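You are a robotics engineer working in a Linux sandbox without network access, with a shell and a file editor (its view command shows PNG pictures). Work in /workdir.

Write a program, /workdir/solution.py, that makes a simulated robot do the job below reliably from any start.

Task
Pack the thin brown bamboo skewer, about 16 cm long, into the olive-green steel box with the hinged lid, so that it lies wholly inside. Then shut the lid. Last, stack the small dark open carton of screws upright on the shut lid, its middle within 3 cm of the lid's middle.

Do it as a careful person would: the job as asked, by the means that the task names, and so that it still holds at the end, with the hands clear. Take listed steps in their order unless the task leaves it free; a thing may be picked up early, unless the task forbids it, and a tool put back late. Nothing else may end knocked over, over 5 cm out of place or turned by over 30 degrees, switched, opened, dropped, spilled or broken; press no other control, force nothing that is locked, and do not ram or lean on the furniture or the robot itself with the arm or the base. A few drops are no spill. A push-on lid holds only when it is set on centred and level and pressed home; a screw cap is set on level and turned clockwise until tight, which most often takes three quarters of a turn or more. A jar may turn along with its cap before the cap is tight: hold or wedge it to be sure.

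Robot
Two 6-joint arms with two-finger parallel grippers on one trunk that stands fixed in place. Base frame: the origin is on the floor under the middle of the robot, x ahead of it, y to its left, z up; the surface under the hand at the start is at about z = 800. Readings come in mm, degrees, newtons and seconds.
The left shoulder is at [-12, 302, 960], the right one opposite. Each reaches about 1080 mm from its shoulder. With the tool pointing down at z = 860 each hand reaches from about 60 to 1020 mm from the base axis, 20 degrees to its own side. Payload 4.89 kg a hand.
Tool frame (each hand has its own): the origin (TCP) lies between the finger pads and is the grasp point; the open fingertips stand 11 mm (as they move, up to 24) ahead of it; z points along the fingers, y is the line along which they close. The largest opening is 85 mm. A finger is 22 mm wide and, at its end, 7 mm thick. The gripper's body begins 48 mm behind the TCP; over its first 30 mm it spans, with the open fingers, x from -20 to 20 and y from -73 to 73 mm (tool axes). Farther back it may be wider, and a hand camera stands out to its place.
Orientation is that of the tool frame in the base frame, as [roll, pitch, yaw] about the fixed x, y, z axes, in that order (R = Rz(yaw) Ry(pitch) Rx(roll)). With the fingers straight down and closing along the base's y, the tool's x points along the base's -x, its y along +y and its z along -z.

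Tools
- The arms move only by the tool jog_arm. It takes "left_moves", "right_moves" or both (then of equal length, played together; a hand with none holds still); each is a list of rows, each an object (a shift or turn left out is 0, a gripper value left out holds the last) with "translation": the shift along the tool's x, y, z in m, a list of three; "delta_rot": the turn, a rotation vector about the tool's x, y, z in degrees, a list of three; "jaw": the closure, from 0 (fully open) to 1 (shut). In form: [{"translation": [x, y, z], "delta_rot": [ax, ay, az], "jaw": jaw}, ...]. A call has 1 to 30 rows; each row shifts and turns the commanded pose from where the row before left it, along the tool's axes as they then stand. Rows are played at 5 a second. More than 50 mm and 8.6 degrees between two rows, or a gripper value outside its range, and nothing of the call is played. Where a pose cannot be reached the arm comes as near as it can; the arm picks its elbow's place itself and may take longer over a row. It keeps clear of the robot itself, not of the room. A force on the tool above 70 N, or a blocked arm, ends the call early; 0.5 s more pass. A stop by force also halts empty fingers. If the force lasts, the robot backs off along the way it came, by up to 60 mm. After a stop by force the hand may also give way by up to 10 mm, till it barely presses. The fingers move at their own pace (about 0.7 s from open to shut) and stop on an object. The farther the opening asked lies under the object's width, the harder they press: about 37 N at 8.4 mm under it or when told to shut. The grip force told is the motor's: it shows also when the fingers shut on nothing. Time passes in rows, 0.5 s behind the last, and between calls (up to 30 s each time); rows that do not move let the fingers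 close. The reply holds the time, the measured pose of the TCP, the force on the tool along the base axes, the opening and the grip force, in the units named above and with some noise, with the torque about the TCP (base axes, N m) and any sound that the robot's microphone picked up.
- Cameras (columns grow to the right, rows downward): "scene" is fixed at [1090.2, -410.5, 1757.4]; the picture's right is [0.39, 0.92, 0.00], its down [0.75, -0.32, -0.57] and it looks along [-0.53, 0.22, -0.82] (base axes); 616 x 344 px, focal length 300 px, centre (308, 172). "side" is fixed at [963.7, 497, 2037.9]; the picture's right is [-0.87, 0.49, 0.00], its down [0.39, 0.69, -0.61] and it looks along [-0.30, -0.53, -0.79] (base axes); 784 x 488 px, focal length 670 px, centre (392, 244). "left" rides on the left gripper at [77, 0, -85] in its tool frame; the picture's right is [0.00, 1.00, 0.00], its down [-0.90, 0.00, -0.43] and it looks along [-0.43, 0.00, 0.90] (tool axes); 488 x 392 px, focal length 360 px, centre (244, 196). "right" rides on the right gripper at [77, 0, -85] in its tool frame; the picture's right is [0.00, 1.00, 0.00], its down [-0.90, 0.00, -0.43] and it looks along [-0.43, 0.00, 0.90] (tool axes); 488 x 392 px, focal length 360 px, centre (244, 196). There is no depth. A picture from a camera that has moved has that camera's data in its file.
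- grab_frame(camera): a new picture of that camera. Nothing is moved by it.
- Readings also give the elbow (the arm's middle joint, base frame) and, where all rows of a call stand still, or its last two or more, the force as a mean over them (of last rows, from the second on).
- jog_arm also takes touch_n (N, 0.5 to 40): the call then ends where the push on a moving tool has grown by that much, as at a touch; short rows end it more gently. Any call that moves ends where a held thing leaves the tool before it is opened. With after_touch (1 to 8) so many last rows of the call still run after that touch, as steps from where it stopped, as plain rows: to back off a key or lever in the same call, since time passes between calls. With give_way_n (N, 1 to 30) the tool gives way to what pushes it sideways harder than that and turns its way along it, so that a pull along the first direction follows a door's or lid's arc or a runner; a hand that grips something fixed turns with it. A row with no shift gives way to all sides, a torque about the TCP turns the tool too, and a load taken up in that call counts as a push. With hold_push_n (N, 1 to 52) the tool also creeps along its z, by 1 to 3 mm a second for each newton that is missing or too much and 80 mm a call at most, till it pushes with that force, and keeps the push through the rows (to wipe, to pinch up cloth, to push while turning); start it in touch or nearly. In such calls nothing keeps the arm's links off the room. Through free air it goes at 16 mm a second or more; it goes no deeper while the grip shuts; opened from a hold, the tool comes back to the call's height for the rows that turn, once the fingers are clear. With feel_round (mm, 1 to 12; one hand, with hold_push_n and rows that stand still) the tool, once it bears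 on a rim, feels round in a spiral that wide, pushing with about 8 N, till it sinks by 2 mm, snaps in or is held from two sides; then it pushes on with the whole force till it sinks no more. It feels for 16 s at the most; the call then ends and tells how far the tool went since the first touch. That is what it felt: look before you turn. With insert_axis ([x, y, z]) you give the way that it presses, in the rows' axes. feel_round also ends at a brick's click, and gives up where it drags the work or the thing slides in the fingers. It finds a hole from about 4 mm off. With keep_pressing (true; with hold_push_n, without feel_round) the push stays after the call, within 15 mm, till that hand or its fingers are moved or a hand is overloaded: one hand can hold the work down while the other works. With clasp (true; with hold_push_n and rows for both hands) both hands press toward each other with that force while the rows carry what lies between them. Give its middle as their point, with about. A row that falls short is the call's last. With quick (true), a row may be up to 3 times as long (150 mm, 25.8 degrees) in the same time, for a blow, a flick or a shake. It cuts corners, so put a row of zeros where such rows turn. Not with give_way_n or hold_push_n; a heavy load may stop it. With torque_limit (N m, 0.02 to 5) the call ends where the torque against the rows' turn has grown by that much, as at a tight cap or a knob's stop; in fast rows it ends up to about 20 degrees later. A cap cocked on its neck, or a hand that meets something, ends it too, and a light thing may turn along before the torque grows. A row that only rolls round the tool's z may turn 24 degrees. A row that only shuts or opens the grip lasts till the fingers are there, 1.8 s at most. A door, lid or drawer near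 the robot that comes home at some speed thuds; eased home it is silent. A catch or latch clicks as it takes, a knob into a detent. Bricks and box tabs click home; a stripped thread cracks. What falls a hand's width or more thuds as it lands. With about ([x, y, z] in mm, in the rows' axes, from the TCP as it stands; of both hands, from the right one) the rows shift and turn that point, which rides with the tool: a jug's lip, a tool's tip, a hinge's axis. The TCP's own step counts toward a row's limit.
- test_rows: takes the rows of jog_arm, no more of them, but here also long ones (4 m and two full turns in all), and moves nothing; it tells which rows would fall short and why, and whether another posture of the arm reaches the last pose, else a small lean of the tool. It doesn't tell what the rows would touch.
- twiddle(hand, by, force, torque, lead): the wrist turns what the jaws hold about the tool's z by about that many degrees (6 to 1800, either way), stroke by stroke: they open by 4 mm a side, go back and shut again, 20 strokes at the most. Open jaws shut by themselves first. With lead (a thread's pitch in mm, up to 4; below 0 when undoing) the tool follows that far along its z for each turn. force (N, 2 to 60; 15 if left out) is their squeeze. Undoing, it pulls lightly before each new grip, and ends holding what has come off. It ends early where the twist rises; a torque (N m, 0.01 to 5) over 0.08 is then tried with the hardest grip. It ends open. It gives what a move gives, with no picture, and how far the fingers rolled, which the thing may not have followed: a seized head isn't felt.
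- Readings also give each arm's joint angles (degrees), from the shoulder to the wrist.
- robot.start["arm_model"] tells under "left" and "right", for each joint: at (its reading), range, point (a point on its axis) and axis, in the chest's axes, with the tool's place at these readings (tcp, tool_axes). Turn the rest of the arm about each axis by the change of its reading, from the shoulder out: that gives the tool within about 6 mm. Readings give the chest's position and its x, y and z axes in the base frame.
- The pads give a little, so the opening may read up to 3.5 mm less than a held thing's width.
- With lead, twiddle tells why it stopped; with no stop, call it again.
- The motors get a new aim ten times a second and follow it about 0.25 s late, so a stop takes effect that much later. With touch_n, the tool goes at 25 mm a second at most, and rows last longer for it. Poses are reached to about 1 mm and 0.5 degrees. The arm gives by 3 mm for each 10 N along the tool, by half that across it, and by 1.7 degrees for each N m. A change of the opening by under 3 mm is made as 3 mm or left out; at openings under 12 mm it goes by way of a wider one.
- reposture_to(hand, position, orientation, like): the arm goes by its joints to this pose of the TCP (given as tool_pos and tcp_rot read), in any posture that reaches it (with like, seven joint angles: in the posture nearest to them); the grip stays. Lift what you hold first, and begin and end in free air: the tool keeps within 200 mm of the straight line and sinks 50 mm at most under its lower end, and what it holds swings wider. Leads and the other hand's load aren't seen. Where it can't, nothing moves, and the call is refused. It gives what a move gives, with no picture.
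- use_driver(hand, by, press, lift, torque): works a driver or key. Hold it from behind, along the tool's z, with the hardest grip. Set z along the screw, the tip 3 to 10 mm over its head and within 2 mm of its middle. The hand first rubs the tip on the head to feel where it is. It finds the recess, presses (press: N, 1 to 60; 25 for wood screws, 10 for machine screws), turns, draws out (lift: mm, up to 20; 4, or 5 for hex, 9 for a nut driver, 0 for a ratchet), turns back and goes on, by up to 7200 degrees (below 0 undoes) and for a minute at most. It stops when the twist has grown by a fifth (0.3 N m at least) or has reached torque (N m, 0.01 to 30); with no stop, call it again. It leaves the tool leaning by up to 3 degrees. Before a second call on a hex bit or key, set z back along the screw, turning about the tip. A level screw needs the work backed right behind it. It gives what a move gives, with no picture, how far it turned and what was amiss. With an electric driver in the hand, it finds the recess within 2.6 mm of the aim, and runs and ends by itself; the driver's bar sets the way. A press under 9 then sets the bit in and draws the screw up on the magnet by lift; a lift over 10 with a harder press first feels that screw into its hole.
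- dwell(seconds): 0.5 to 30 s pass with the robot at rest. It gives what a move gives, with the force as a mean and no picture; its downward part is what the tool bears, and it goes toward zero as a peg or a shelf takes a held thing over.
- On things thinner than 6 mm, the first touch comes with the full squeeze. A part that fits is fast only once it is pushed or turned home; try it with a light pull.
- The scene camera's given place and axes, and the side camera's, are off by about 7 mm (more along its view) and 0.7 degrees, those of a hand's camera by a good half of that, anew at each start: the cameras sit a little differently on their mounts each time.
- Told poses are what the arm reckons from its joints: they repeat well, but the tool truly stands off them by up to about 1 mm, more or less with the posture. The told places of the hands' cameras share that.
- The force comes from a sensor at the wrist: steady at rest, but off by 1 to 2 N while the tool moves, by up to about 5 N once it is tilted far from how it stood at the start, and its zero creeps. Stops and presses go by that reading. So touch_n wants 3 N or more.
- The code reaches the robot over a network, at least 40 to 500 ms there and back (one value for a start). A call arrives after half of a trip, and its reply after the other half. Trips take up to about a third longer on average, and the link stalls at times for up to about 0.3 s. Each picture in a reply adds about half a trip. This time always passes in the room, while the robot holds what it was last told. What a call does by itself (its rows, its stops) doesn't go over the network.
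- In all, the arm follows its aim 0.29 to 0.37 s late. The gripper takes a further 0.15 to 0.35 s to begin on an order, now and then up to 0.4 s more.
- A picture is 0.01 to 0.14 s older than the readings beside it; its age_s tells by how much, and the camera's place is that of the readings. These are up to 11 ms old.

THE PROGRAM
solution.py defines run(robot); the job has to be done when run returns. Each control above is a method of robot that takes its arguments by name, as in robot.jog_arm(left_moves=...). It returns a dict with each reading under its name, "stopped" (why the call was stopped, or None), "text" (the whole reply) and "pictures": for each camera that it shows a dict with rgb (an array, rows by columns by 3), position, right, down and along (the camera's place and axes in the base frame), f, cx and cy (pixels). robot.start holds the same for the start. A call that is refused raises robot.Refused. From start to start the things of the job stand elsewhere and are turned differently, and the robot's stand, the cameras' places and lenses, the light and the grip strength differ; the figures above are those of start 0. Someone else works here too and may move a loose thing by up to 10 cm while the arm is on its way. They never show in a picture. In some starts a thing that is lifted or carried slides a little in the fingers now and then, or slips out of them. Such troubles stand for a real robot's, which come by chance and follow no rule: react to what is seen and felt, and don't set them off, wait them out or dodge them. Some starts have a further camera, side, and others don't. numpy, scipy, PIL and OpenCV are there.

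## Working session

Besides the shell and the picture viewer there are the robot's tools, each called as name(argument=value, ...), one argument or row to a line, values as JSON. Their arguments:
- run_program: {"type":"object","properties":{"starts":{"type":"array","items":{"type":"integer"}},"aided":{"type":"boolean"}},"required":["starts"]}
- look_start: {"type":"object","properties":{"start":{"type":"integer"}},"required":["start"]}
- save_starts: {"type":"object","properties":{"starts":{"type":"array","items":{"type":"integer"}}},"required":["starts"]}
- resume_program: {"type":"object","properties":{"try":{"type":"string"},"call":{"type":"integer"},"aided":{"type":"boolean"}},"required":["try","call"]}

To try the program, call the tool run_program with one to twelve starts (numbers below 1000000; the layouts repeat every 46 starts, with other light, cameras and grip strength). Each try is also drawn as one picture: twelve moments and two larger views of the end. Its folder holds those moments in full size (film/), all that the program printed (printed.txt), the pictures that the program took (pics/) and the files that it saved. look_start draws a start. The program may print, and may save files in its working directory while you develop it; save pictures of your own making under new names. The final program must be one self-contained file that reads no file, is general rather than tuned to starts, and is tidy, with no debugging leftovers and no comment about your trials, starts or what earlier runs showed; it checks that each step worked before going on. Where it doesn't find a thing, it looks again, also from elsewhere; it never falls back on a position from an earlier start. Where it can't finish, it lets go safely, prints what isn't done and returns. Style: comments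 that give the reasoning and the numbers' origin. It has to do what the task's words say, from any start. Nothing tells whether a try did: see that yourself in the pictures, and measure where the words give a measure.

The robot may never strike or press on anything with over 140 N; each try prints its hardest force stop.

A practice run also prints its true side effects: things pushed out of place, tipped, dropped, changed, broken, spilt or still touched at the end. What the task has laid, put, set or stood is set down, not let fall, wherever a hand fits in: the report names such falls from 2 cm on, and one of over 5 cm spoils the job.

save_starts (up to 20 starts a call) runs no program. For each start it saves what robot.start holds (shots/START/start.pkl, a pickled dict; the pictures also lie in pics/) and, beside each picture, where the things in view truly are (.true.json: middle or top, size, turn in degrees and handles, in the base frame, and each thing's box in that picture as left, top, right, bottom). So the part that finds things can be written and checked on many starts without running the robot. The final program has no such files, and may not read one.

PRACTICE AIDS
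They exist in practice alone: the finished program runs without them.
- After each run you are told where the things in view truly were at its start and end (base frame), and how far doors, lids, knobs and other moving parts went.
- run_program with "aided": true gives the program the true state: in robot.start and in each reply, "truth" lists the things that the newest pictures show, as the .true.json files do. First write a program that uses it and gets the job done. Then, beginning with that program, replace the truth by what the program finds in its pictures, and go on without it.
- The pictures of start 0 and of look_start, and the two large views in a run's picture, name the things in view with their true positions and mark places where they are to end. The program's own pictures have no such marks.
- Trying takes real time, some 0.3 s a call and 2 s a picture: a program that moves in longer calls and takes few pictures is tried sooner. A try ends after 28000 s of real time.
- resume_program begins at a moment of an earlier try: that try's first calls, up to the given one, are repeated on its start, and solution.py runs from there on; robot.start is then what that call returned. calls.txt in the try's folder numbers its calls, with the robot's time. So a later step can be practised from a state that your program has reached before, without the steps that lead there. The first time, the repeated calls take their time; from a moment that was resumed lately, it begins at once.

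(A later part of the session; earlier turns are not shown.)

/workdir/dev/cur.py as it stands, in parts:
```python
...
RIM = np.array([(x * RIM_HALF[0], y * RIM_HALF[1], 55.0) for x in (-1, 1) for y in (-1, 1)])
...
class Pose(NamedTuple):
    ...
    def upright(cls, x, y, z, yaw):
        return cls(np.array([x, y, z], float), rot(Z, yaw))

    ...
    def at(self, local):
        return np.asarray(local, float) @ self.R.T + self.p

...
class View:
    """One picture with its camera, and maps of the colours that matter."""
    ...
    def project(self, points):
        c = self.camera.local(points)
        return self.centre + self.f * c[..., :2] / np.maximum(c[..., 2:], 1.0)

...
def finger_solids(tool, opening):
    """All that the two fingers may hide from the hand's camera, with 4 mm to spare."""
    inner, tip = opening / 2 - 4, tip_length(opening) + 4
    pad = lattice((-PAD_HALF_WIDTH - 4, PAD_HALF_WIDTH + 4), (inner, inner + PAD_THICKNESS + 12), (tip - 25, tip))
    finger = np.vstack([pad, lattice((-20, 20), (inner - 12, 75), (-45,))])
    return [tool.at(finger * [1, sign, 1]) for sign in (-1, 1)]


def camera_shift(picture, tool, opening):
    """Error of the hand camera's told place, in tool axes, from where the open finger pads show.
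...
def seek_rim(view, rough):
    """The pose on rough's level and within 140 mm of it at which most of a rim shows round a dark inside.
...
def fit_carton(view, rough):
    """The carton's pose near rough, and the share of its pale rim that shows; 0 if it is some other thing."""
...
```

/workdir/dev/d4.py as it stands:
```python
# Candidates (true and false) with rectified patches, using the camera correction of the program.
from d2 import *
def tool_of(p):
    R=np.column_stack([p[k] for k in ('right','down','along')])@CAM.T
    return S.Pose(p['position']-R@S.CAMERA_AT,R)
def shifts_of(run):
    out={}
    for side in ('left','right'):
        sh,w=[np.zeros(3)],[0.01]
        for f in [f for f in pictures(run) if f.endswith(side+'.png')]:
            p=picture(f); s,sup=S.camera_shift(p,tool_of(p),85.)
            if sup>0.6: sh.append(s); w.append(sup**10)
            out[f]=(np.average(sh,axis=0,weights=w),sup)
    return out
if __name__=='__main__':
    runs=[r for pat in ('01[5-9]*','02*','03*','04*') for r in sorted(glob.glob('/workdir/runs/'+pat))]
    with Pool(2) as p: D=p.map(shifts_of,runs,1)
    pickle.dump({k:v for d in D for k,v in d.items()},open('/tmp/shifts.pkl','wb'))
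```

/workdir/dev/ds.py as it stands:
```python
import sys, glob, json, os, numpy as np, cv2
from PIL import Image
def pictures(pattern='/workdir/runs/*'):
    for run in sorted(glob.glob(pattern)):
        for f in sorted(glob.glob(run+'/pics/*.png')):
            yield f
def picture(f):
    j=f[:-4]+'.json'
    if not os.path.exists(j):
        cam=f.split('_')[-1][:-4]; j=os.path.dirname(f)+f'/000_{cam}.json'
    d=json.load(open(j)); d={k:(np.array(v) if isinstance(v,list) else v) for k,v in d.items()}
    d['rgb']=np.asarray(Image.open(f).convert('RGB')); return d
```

View /workdir/out/m_50628.png

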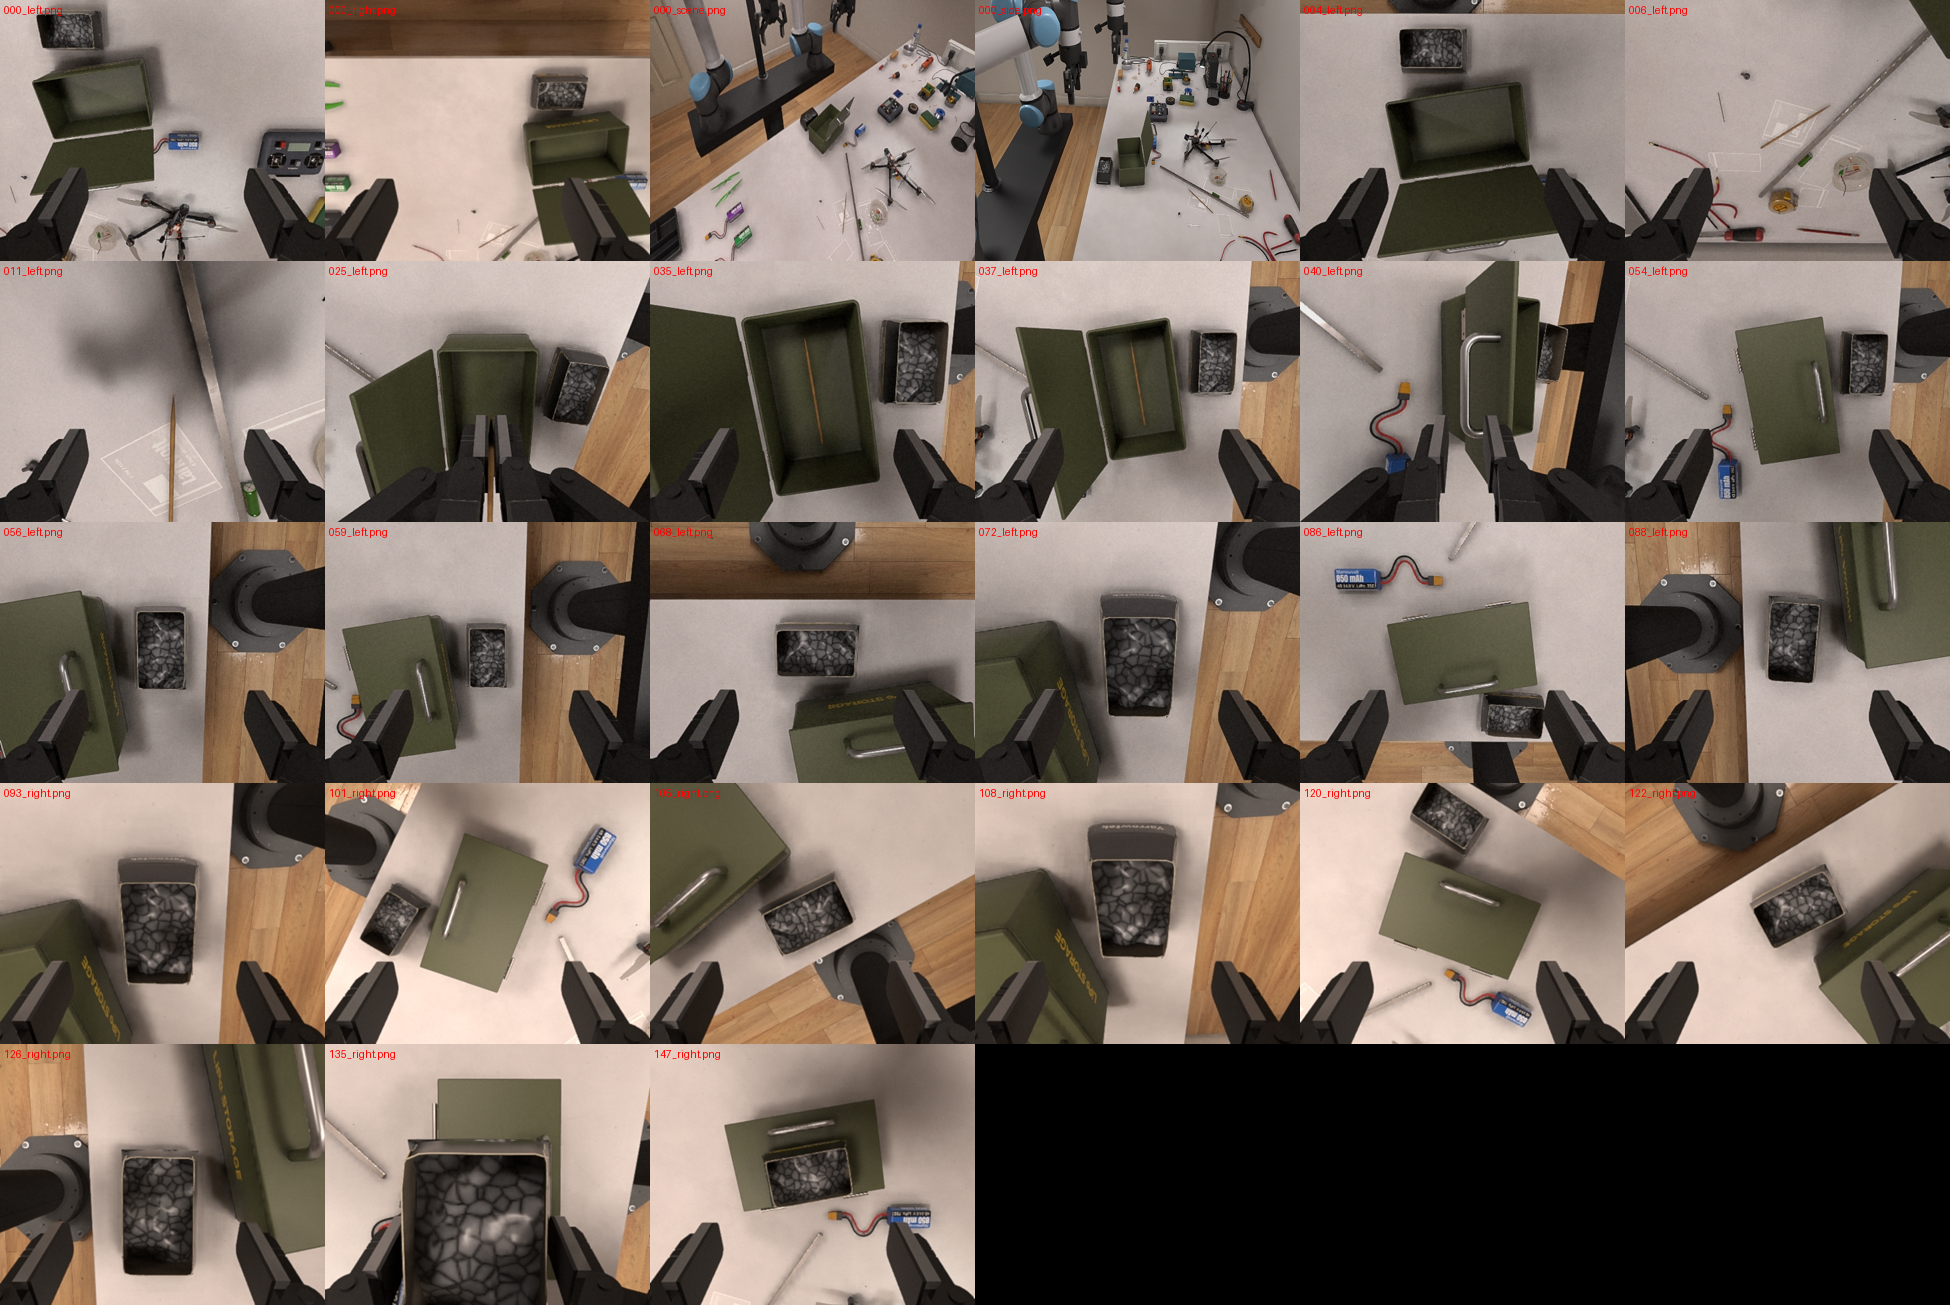

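View /workdir/out/m_50610.png

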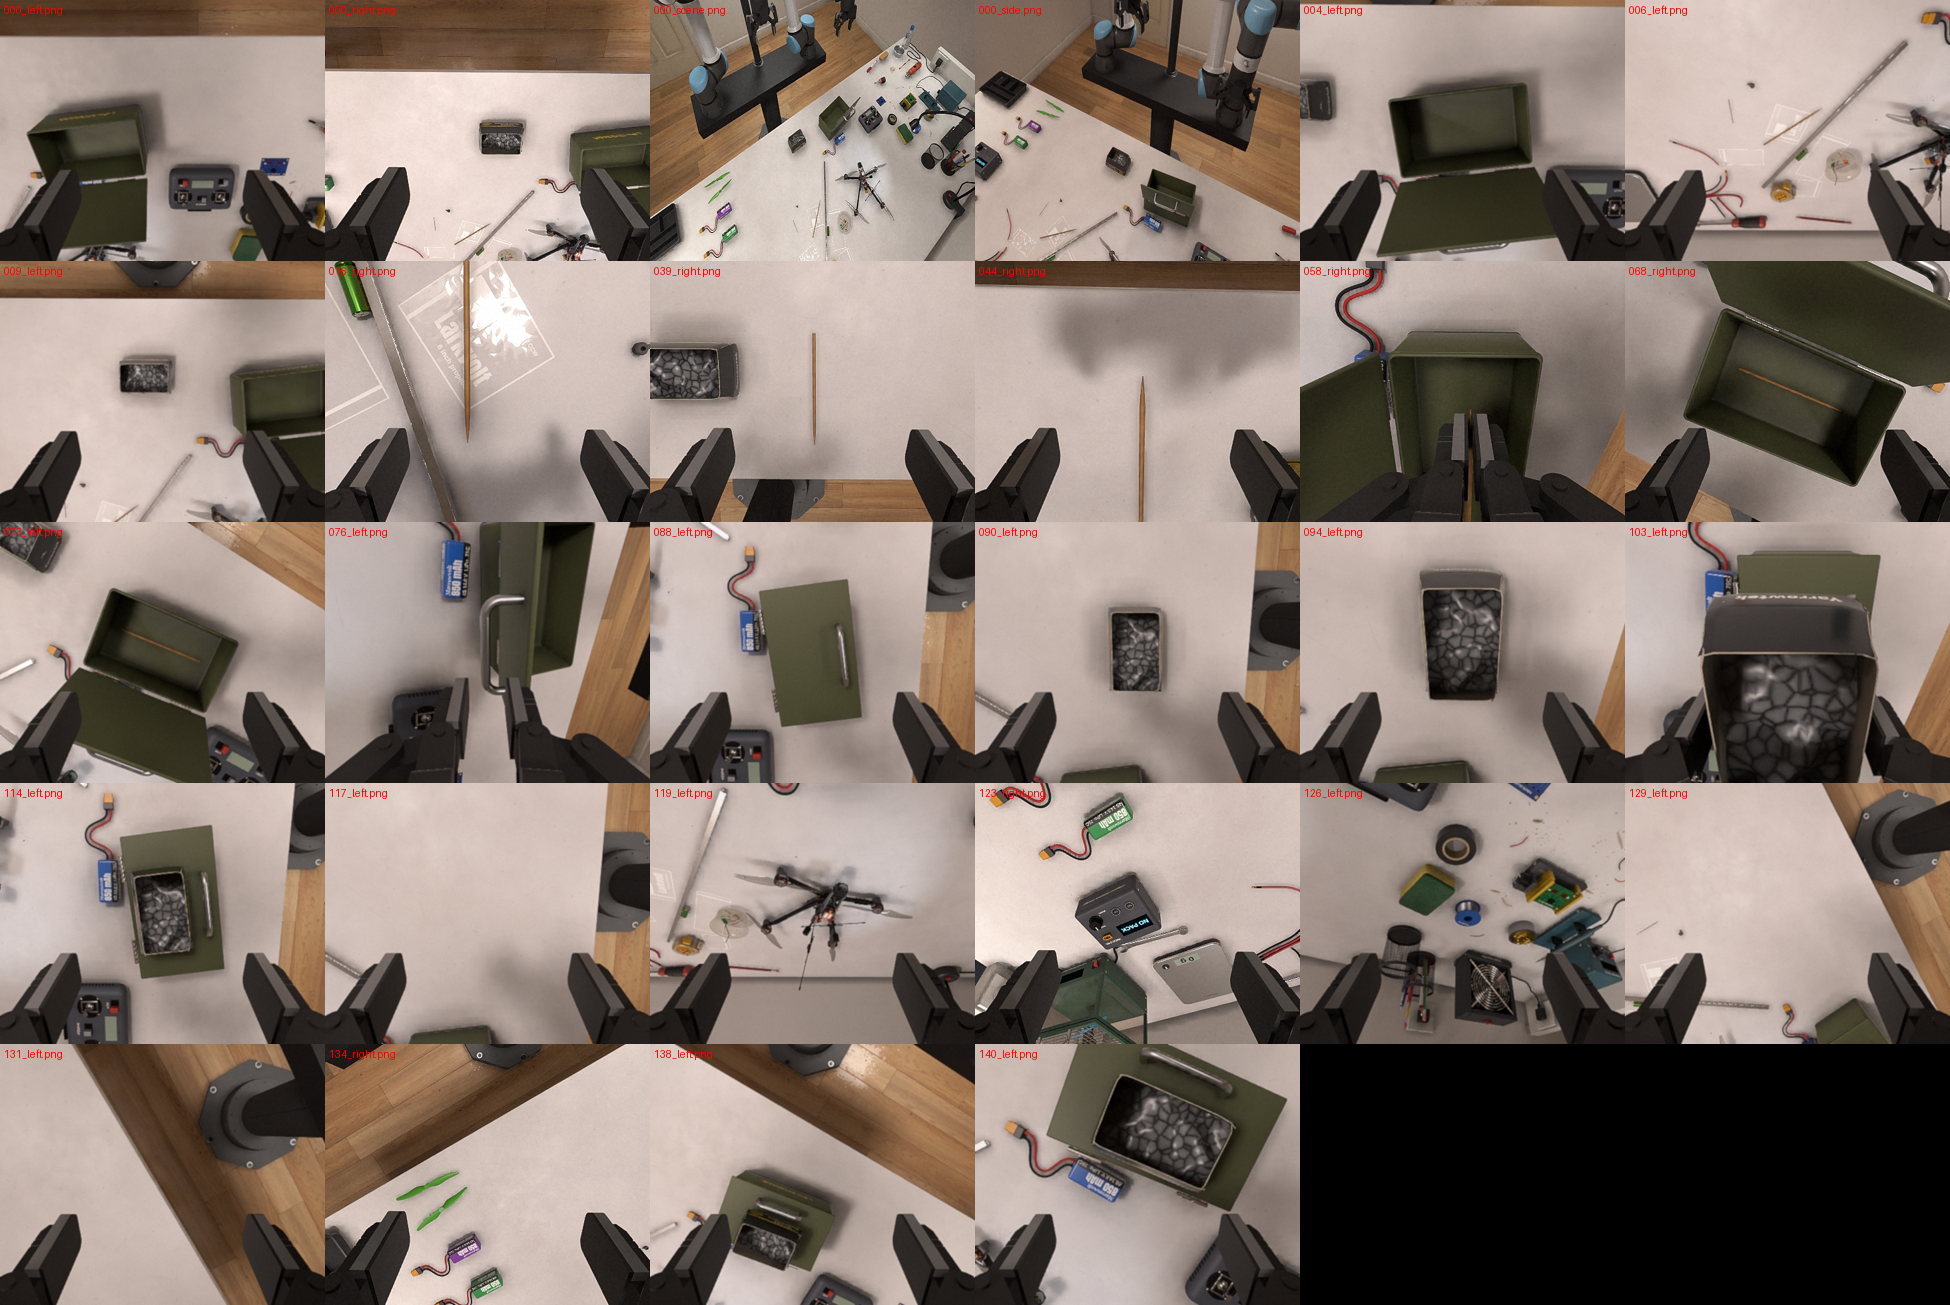

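```bash
cd /workdir/dev && cat c1.py | head -30; cat d10.py | head -40; cat mkcur.py; cat d13.py | head -60
```

```text
from ds import *
import pickle, cur as S
from multiprocessing import Pool
CAM=np.array([[0,1,0],[-0.9026,0,-0.4305],[-0.4305,0,0.9026]]).T
def view_of(f,opening=85):
    p=picture(f); R=np.column_stack([p[k] for k in ('right','down','along')])@CAM.T
    tool=S.Pose(p['position']-R@S.CAMERA_AT,R)
    return S.View(p,blockers=S.finger_solids(tool,opening))
def work(f):
    v=view_of(f); out=[]
    if v.camera.p[2]<1000 or v.camera.R[2,2]>-0.5: return out
    seeds=[]
    for z in (800.,891.):
        g=S.guess_carton([v],z)
        if z>800: g=g[:1]
        seeds+=[(1,p) for p in g]
    grid=S.bench_grid(30,800.)
    core=S.agreed([v],lambda v:v.dark*v.grey,grid[:,None]+S.lattice((-30,0,30),(-30,0,30),(45,))).mean(1)
    pts=grid[(core>0.7)&(grid[:,0]>390)&(np.linalg.norm(grid-v.camera.p,axis=1)<520)]
    rng=np.random.default_rng(0)
    for p in pts[rng.permutation(len(pts))[:6]]:
        seeds+=[(0,S.Pose.upright(*p,y)) for y in (0,60,90,120)]
    for kind,p in seeds:
        c,s=S.fit_carton(v,p,20)
        if s>=0.3 and not any(np.linalg.norm(c.p-o[2])<4 and abs(np.sin(np.radians(c.yaw-o[3])))<.05 for o in out): out.append((f,kind,c.p,c.yaw,s))
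    return out
if __name__=='__main__':
    fs=[f for pat in ('038*','039*','041*','042*') for f in pictures('/workdir/runs/'+pat) if f.endswith(('left.png','right.png'))]
    print(len(fs))
    with Pool(2) as p: R=sum(p.map(work,fs,10),[])
# the new finder on every downward hand picture, on both levels
from c1 import *
from d4 import tool_of
SH=pickle.load(open('/tmp/shifts.pkl','rb'))
def cview(f):
    p=picture(f); t=tool_of(p)
    return S.View(p,t.R@SH[f][0],S.finger_solids(t,85))
def w(f):
    v=cview(f)
    if v.camera.p[2]<980 or v.camera.R[2,2]>-0.5: return []
    ray=v.camera.R[:,2]; c=v.camera.p+ray*(840-v.camera.p[2])/ray[2]; out=[]
    for z in (800.,891.):
        p,s=S.fit_carton(v,S.Pose.upright(*c[:2],z,0))
        out.append(dict(f=f,p=p.p,yaw=p.yaw,s=s,d=np.linalg.norm(p.p+[0,0,40]-v.camera.p),look=np.linalg.norm(c-v.camera.p)))
    return out
if __name__=='__main__':
    cv2.setNumThreads(1)
    fs=[f for f in SH if SH[f][1]>0.6]; print(len(fs))
    with Pool(2) as p: R=[r for r in p.map(w,fs,10) if r]
    pickle.dump(R,open('/tmp/d10.pkl','wb')); print(len(R))
import glob
src=''.join(open(f).read() for f in sorted(glob.glob('/workdir/dev/parts/*.py')))
open('/workdir/dev/cur.py','w').write(src+'\ndef trace(*a): pass\n')
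from d10 import *
D=[r for r in pickle.load(open('/tmp/d5.pkl','rb')) if r['label']==1 and r['d']<330]
def w(r):
    v=cview(r['f']); t=S.Pose.upright(*r['p'],r['yaw']); rng=np.random.default_rng(int(r['d']*1000))
    near=r['d']<240
    rough=S.Pose.upright(*(t.p+np.r_[rng.uniform(-1,1,2)*(6 if near else 90),0]),r['yaw']+rng.uniform(-1,1)*(5 if near else 180))
    c,s=S.fit_carton(v,rough)
    return near,s,np.linalg.norm(c.p-t.p),abs(np.degrees(np.arcsin(np.sin(np.radians(c.yaw-t.yaw))))),np.abs(c.at(S.RIM)-rough.at(S.RIM)).max(),r['f']
if __name__=='__main__':
    cv2.setNumThreads(1)
    with Pool(2) as p: R=p.map(w,D,10)
    for near in (True,False):
        A=np.array([r[1:5] for r in R if r[0]==near]); print(near,len(A),'support',np.sort(A[:,0])[:8].round(2),'err',np.sort(A[:,1])[-4:].round(1),np.sort(A[:,2])[-4:].round(1),'corner',np.sort(A[:,3])[-3:].round())
    print([r for r in R if r[1]<.82 or r[2]>4])
```

View /workdir/out/m_50644.png

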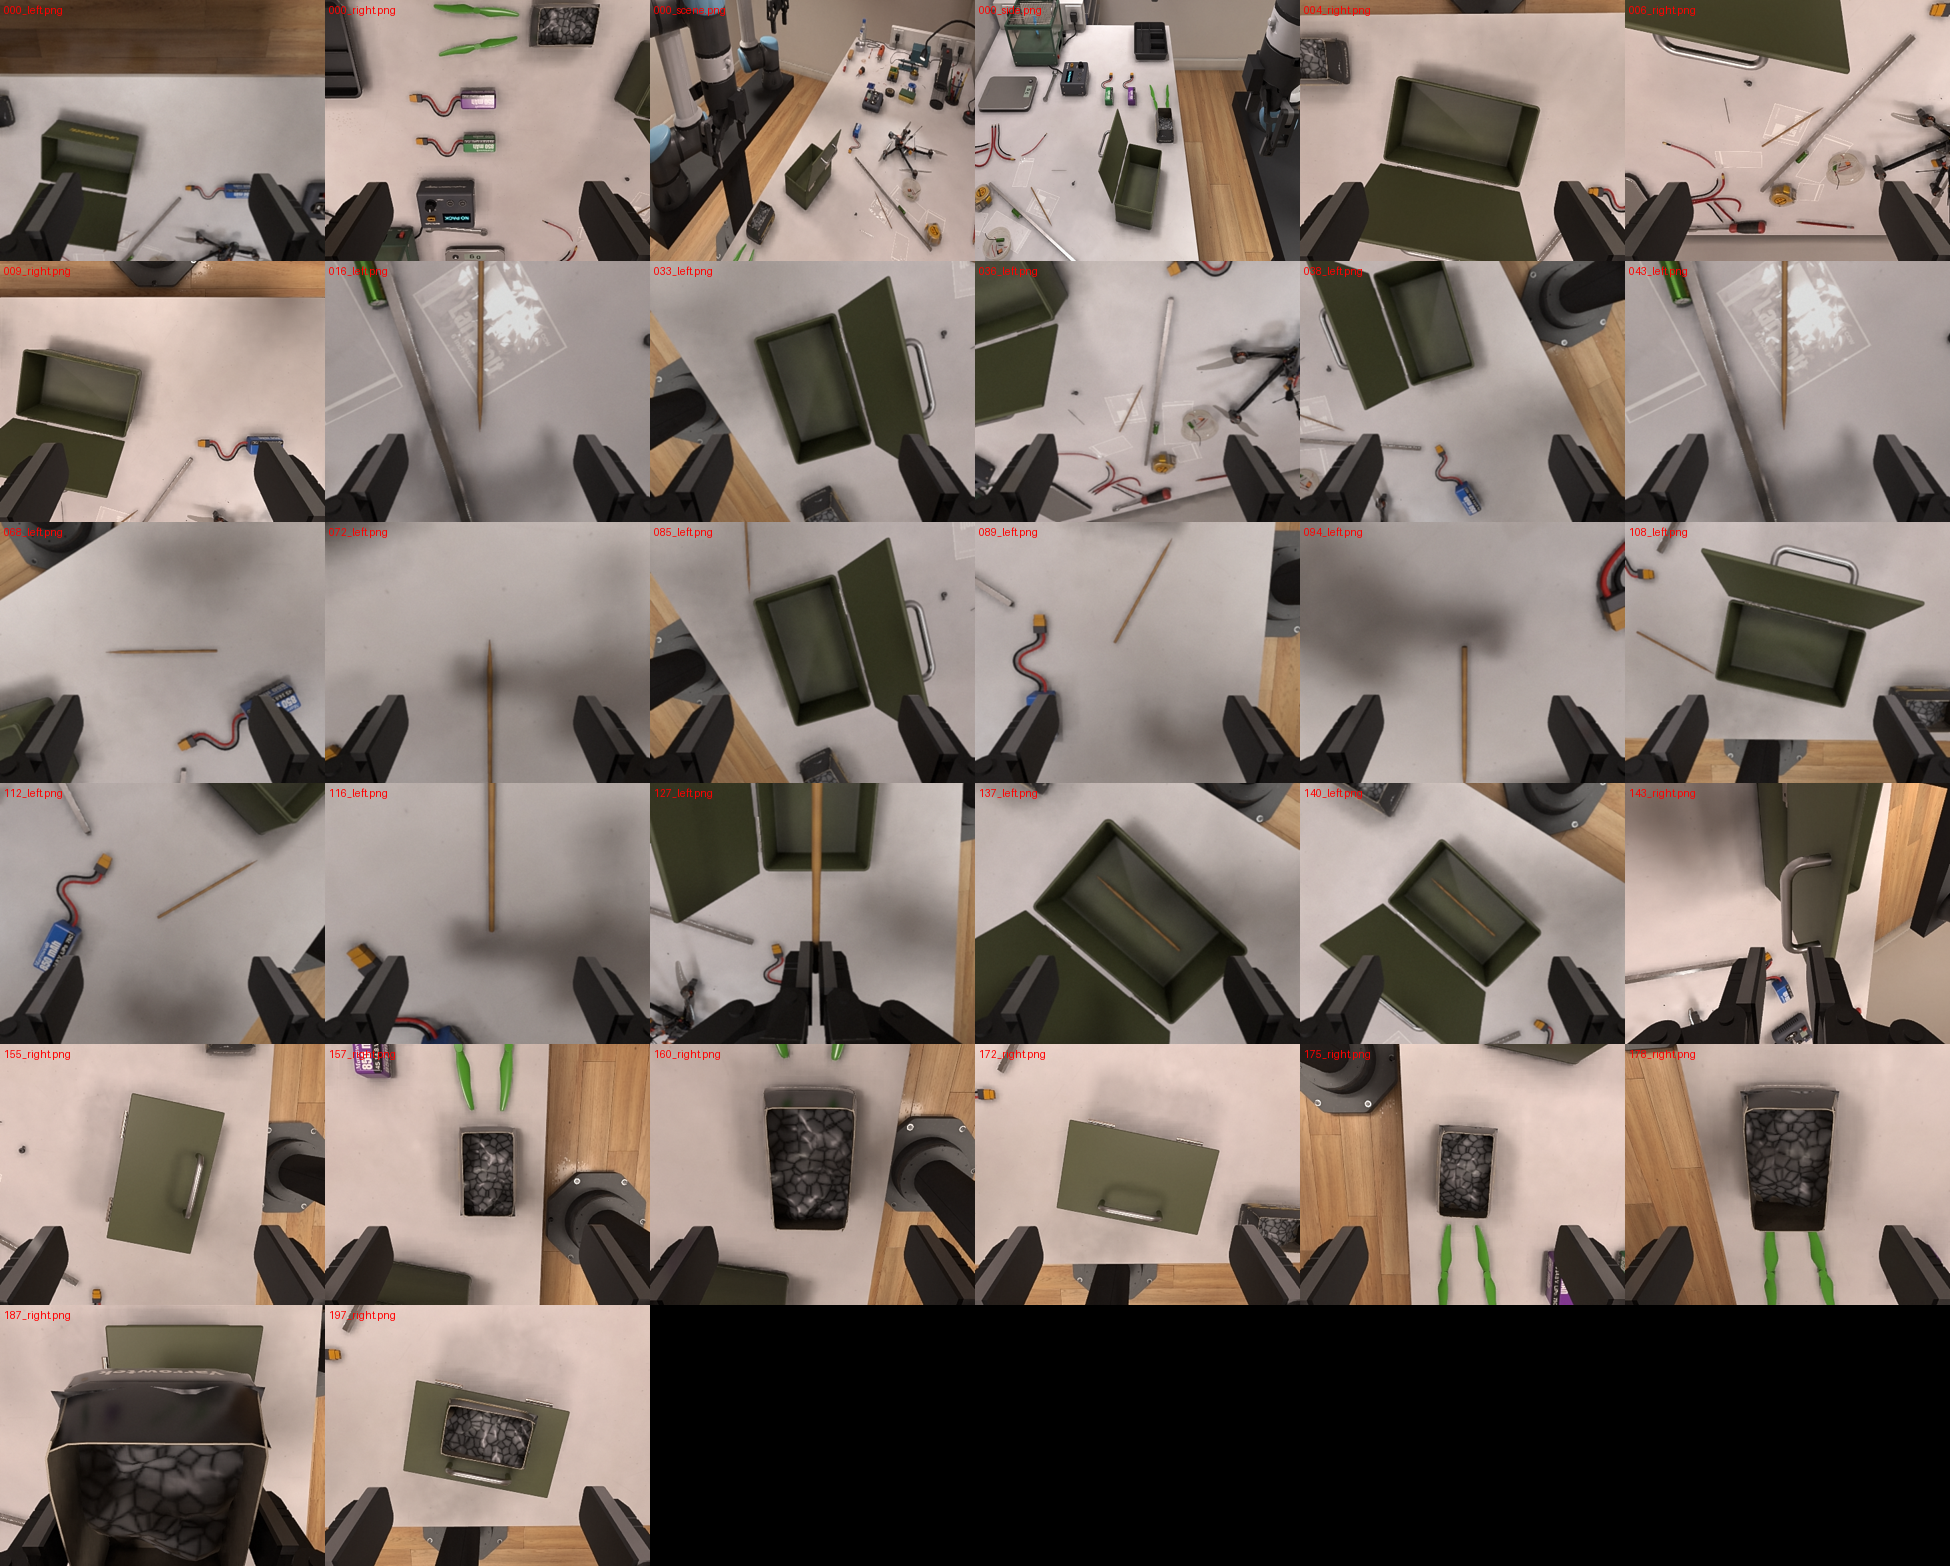

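```bash
cd /workdir/dev && python3 mkcur.py && cat > e1.py <<'E'
from c1 import *
from d4 import tool_of
import glob
run='/workdir/runs/048_start50610/pics/'
sh=[];ws=[]
for f in sorted(glob.glob(run+'*_left.png')):
    n=int(f.split('/')[-1][:3])
    if n>114 or n in (76,103): continue
    p=picture(f); t=tool_of(p); s,w=S.camera_shift(p,t,85); sh.append(s); ws.append(w**10); print(n,s.round(1),round(w,2))
shift=np.average(sh,axis=0,weights=ws)
f=run+'114_left.png'; p=picture(f); t=tool_of(p); v=S.View(p,t.R@shift,S.finger_solids(t,85))
ray=v.camera.R[:,2]; c=v.camera.p+ray*(931-v.camera.p[2])/ray[2]
r=S.seek_rim(v,S.Pose.upright(*c[:2],891,0)); print(r.p,r.yaw)
ca,s=S.fit_carton(v,S.Pose.upright(*c[:2],891,0)); print(ca.p,ca.yaw,s)
im=np.ascontiguousarray(p['rgb']).astype(np.uint8); im=cv2.resize(im,None,fx=3,fy=3,interpolation=cv2.INTER_CUBIC)
for q,col in ((r,(255,0,0)),(ca,(0,255,0))):
    uv=(v.project(q.at(S.RIM[[0,1,3,2]]))+.5)*3
    cv2.polylines(im,[np.int32(uv)],True,col,1)
cv2.imwrite('/workdir/out/m.png',im[200:900,400:1200,::-1])
E
python3 e1.py
```

```text
0 [ 1.5  0.4 -5.1] 0.47
4 [ 1.5  0.5 -5.1] 0.66
6 [ 1.3  0.4 -4.9] 0.9
9 [ 0.9  0.2 -4.5] 0.78
73 [ 1.3  0.4 -5.1] 0.54
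88 [ 1.4  0.2 -5. ] 0.87
90 [ 1.2  0.2 -4.9] 1.0
94 [ 1.1  0.2 -4.7] 1.0
114 [ 1.3  0.2 -5. ] 0.84
[646.05225376 281.81425277 891.        ] -81.0
[645.48975376 281.25175277 891.        ] -83.23410066376775 0.7945205479452054
```

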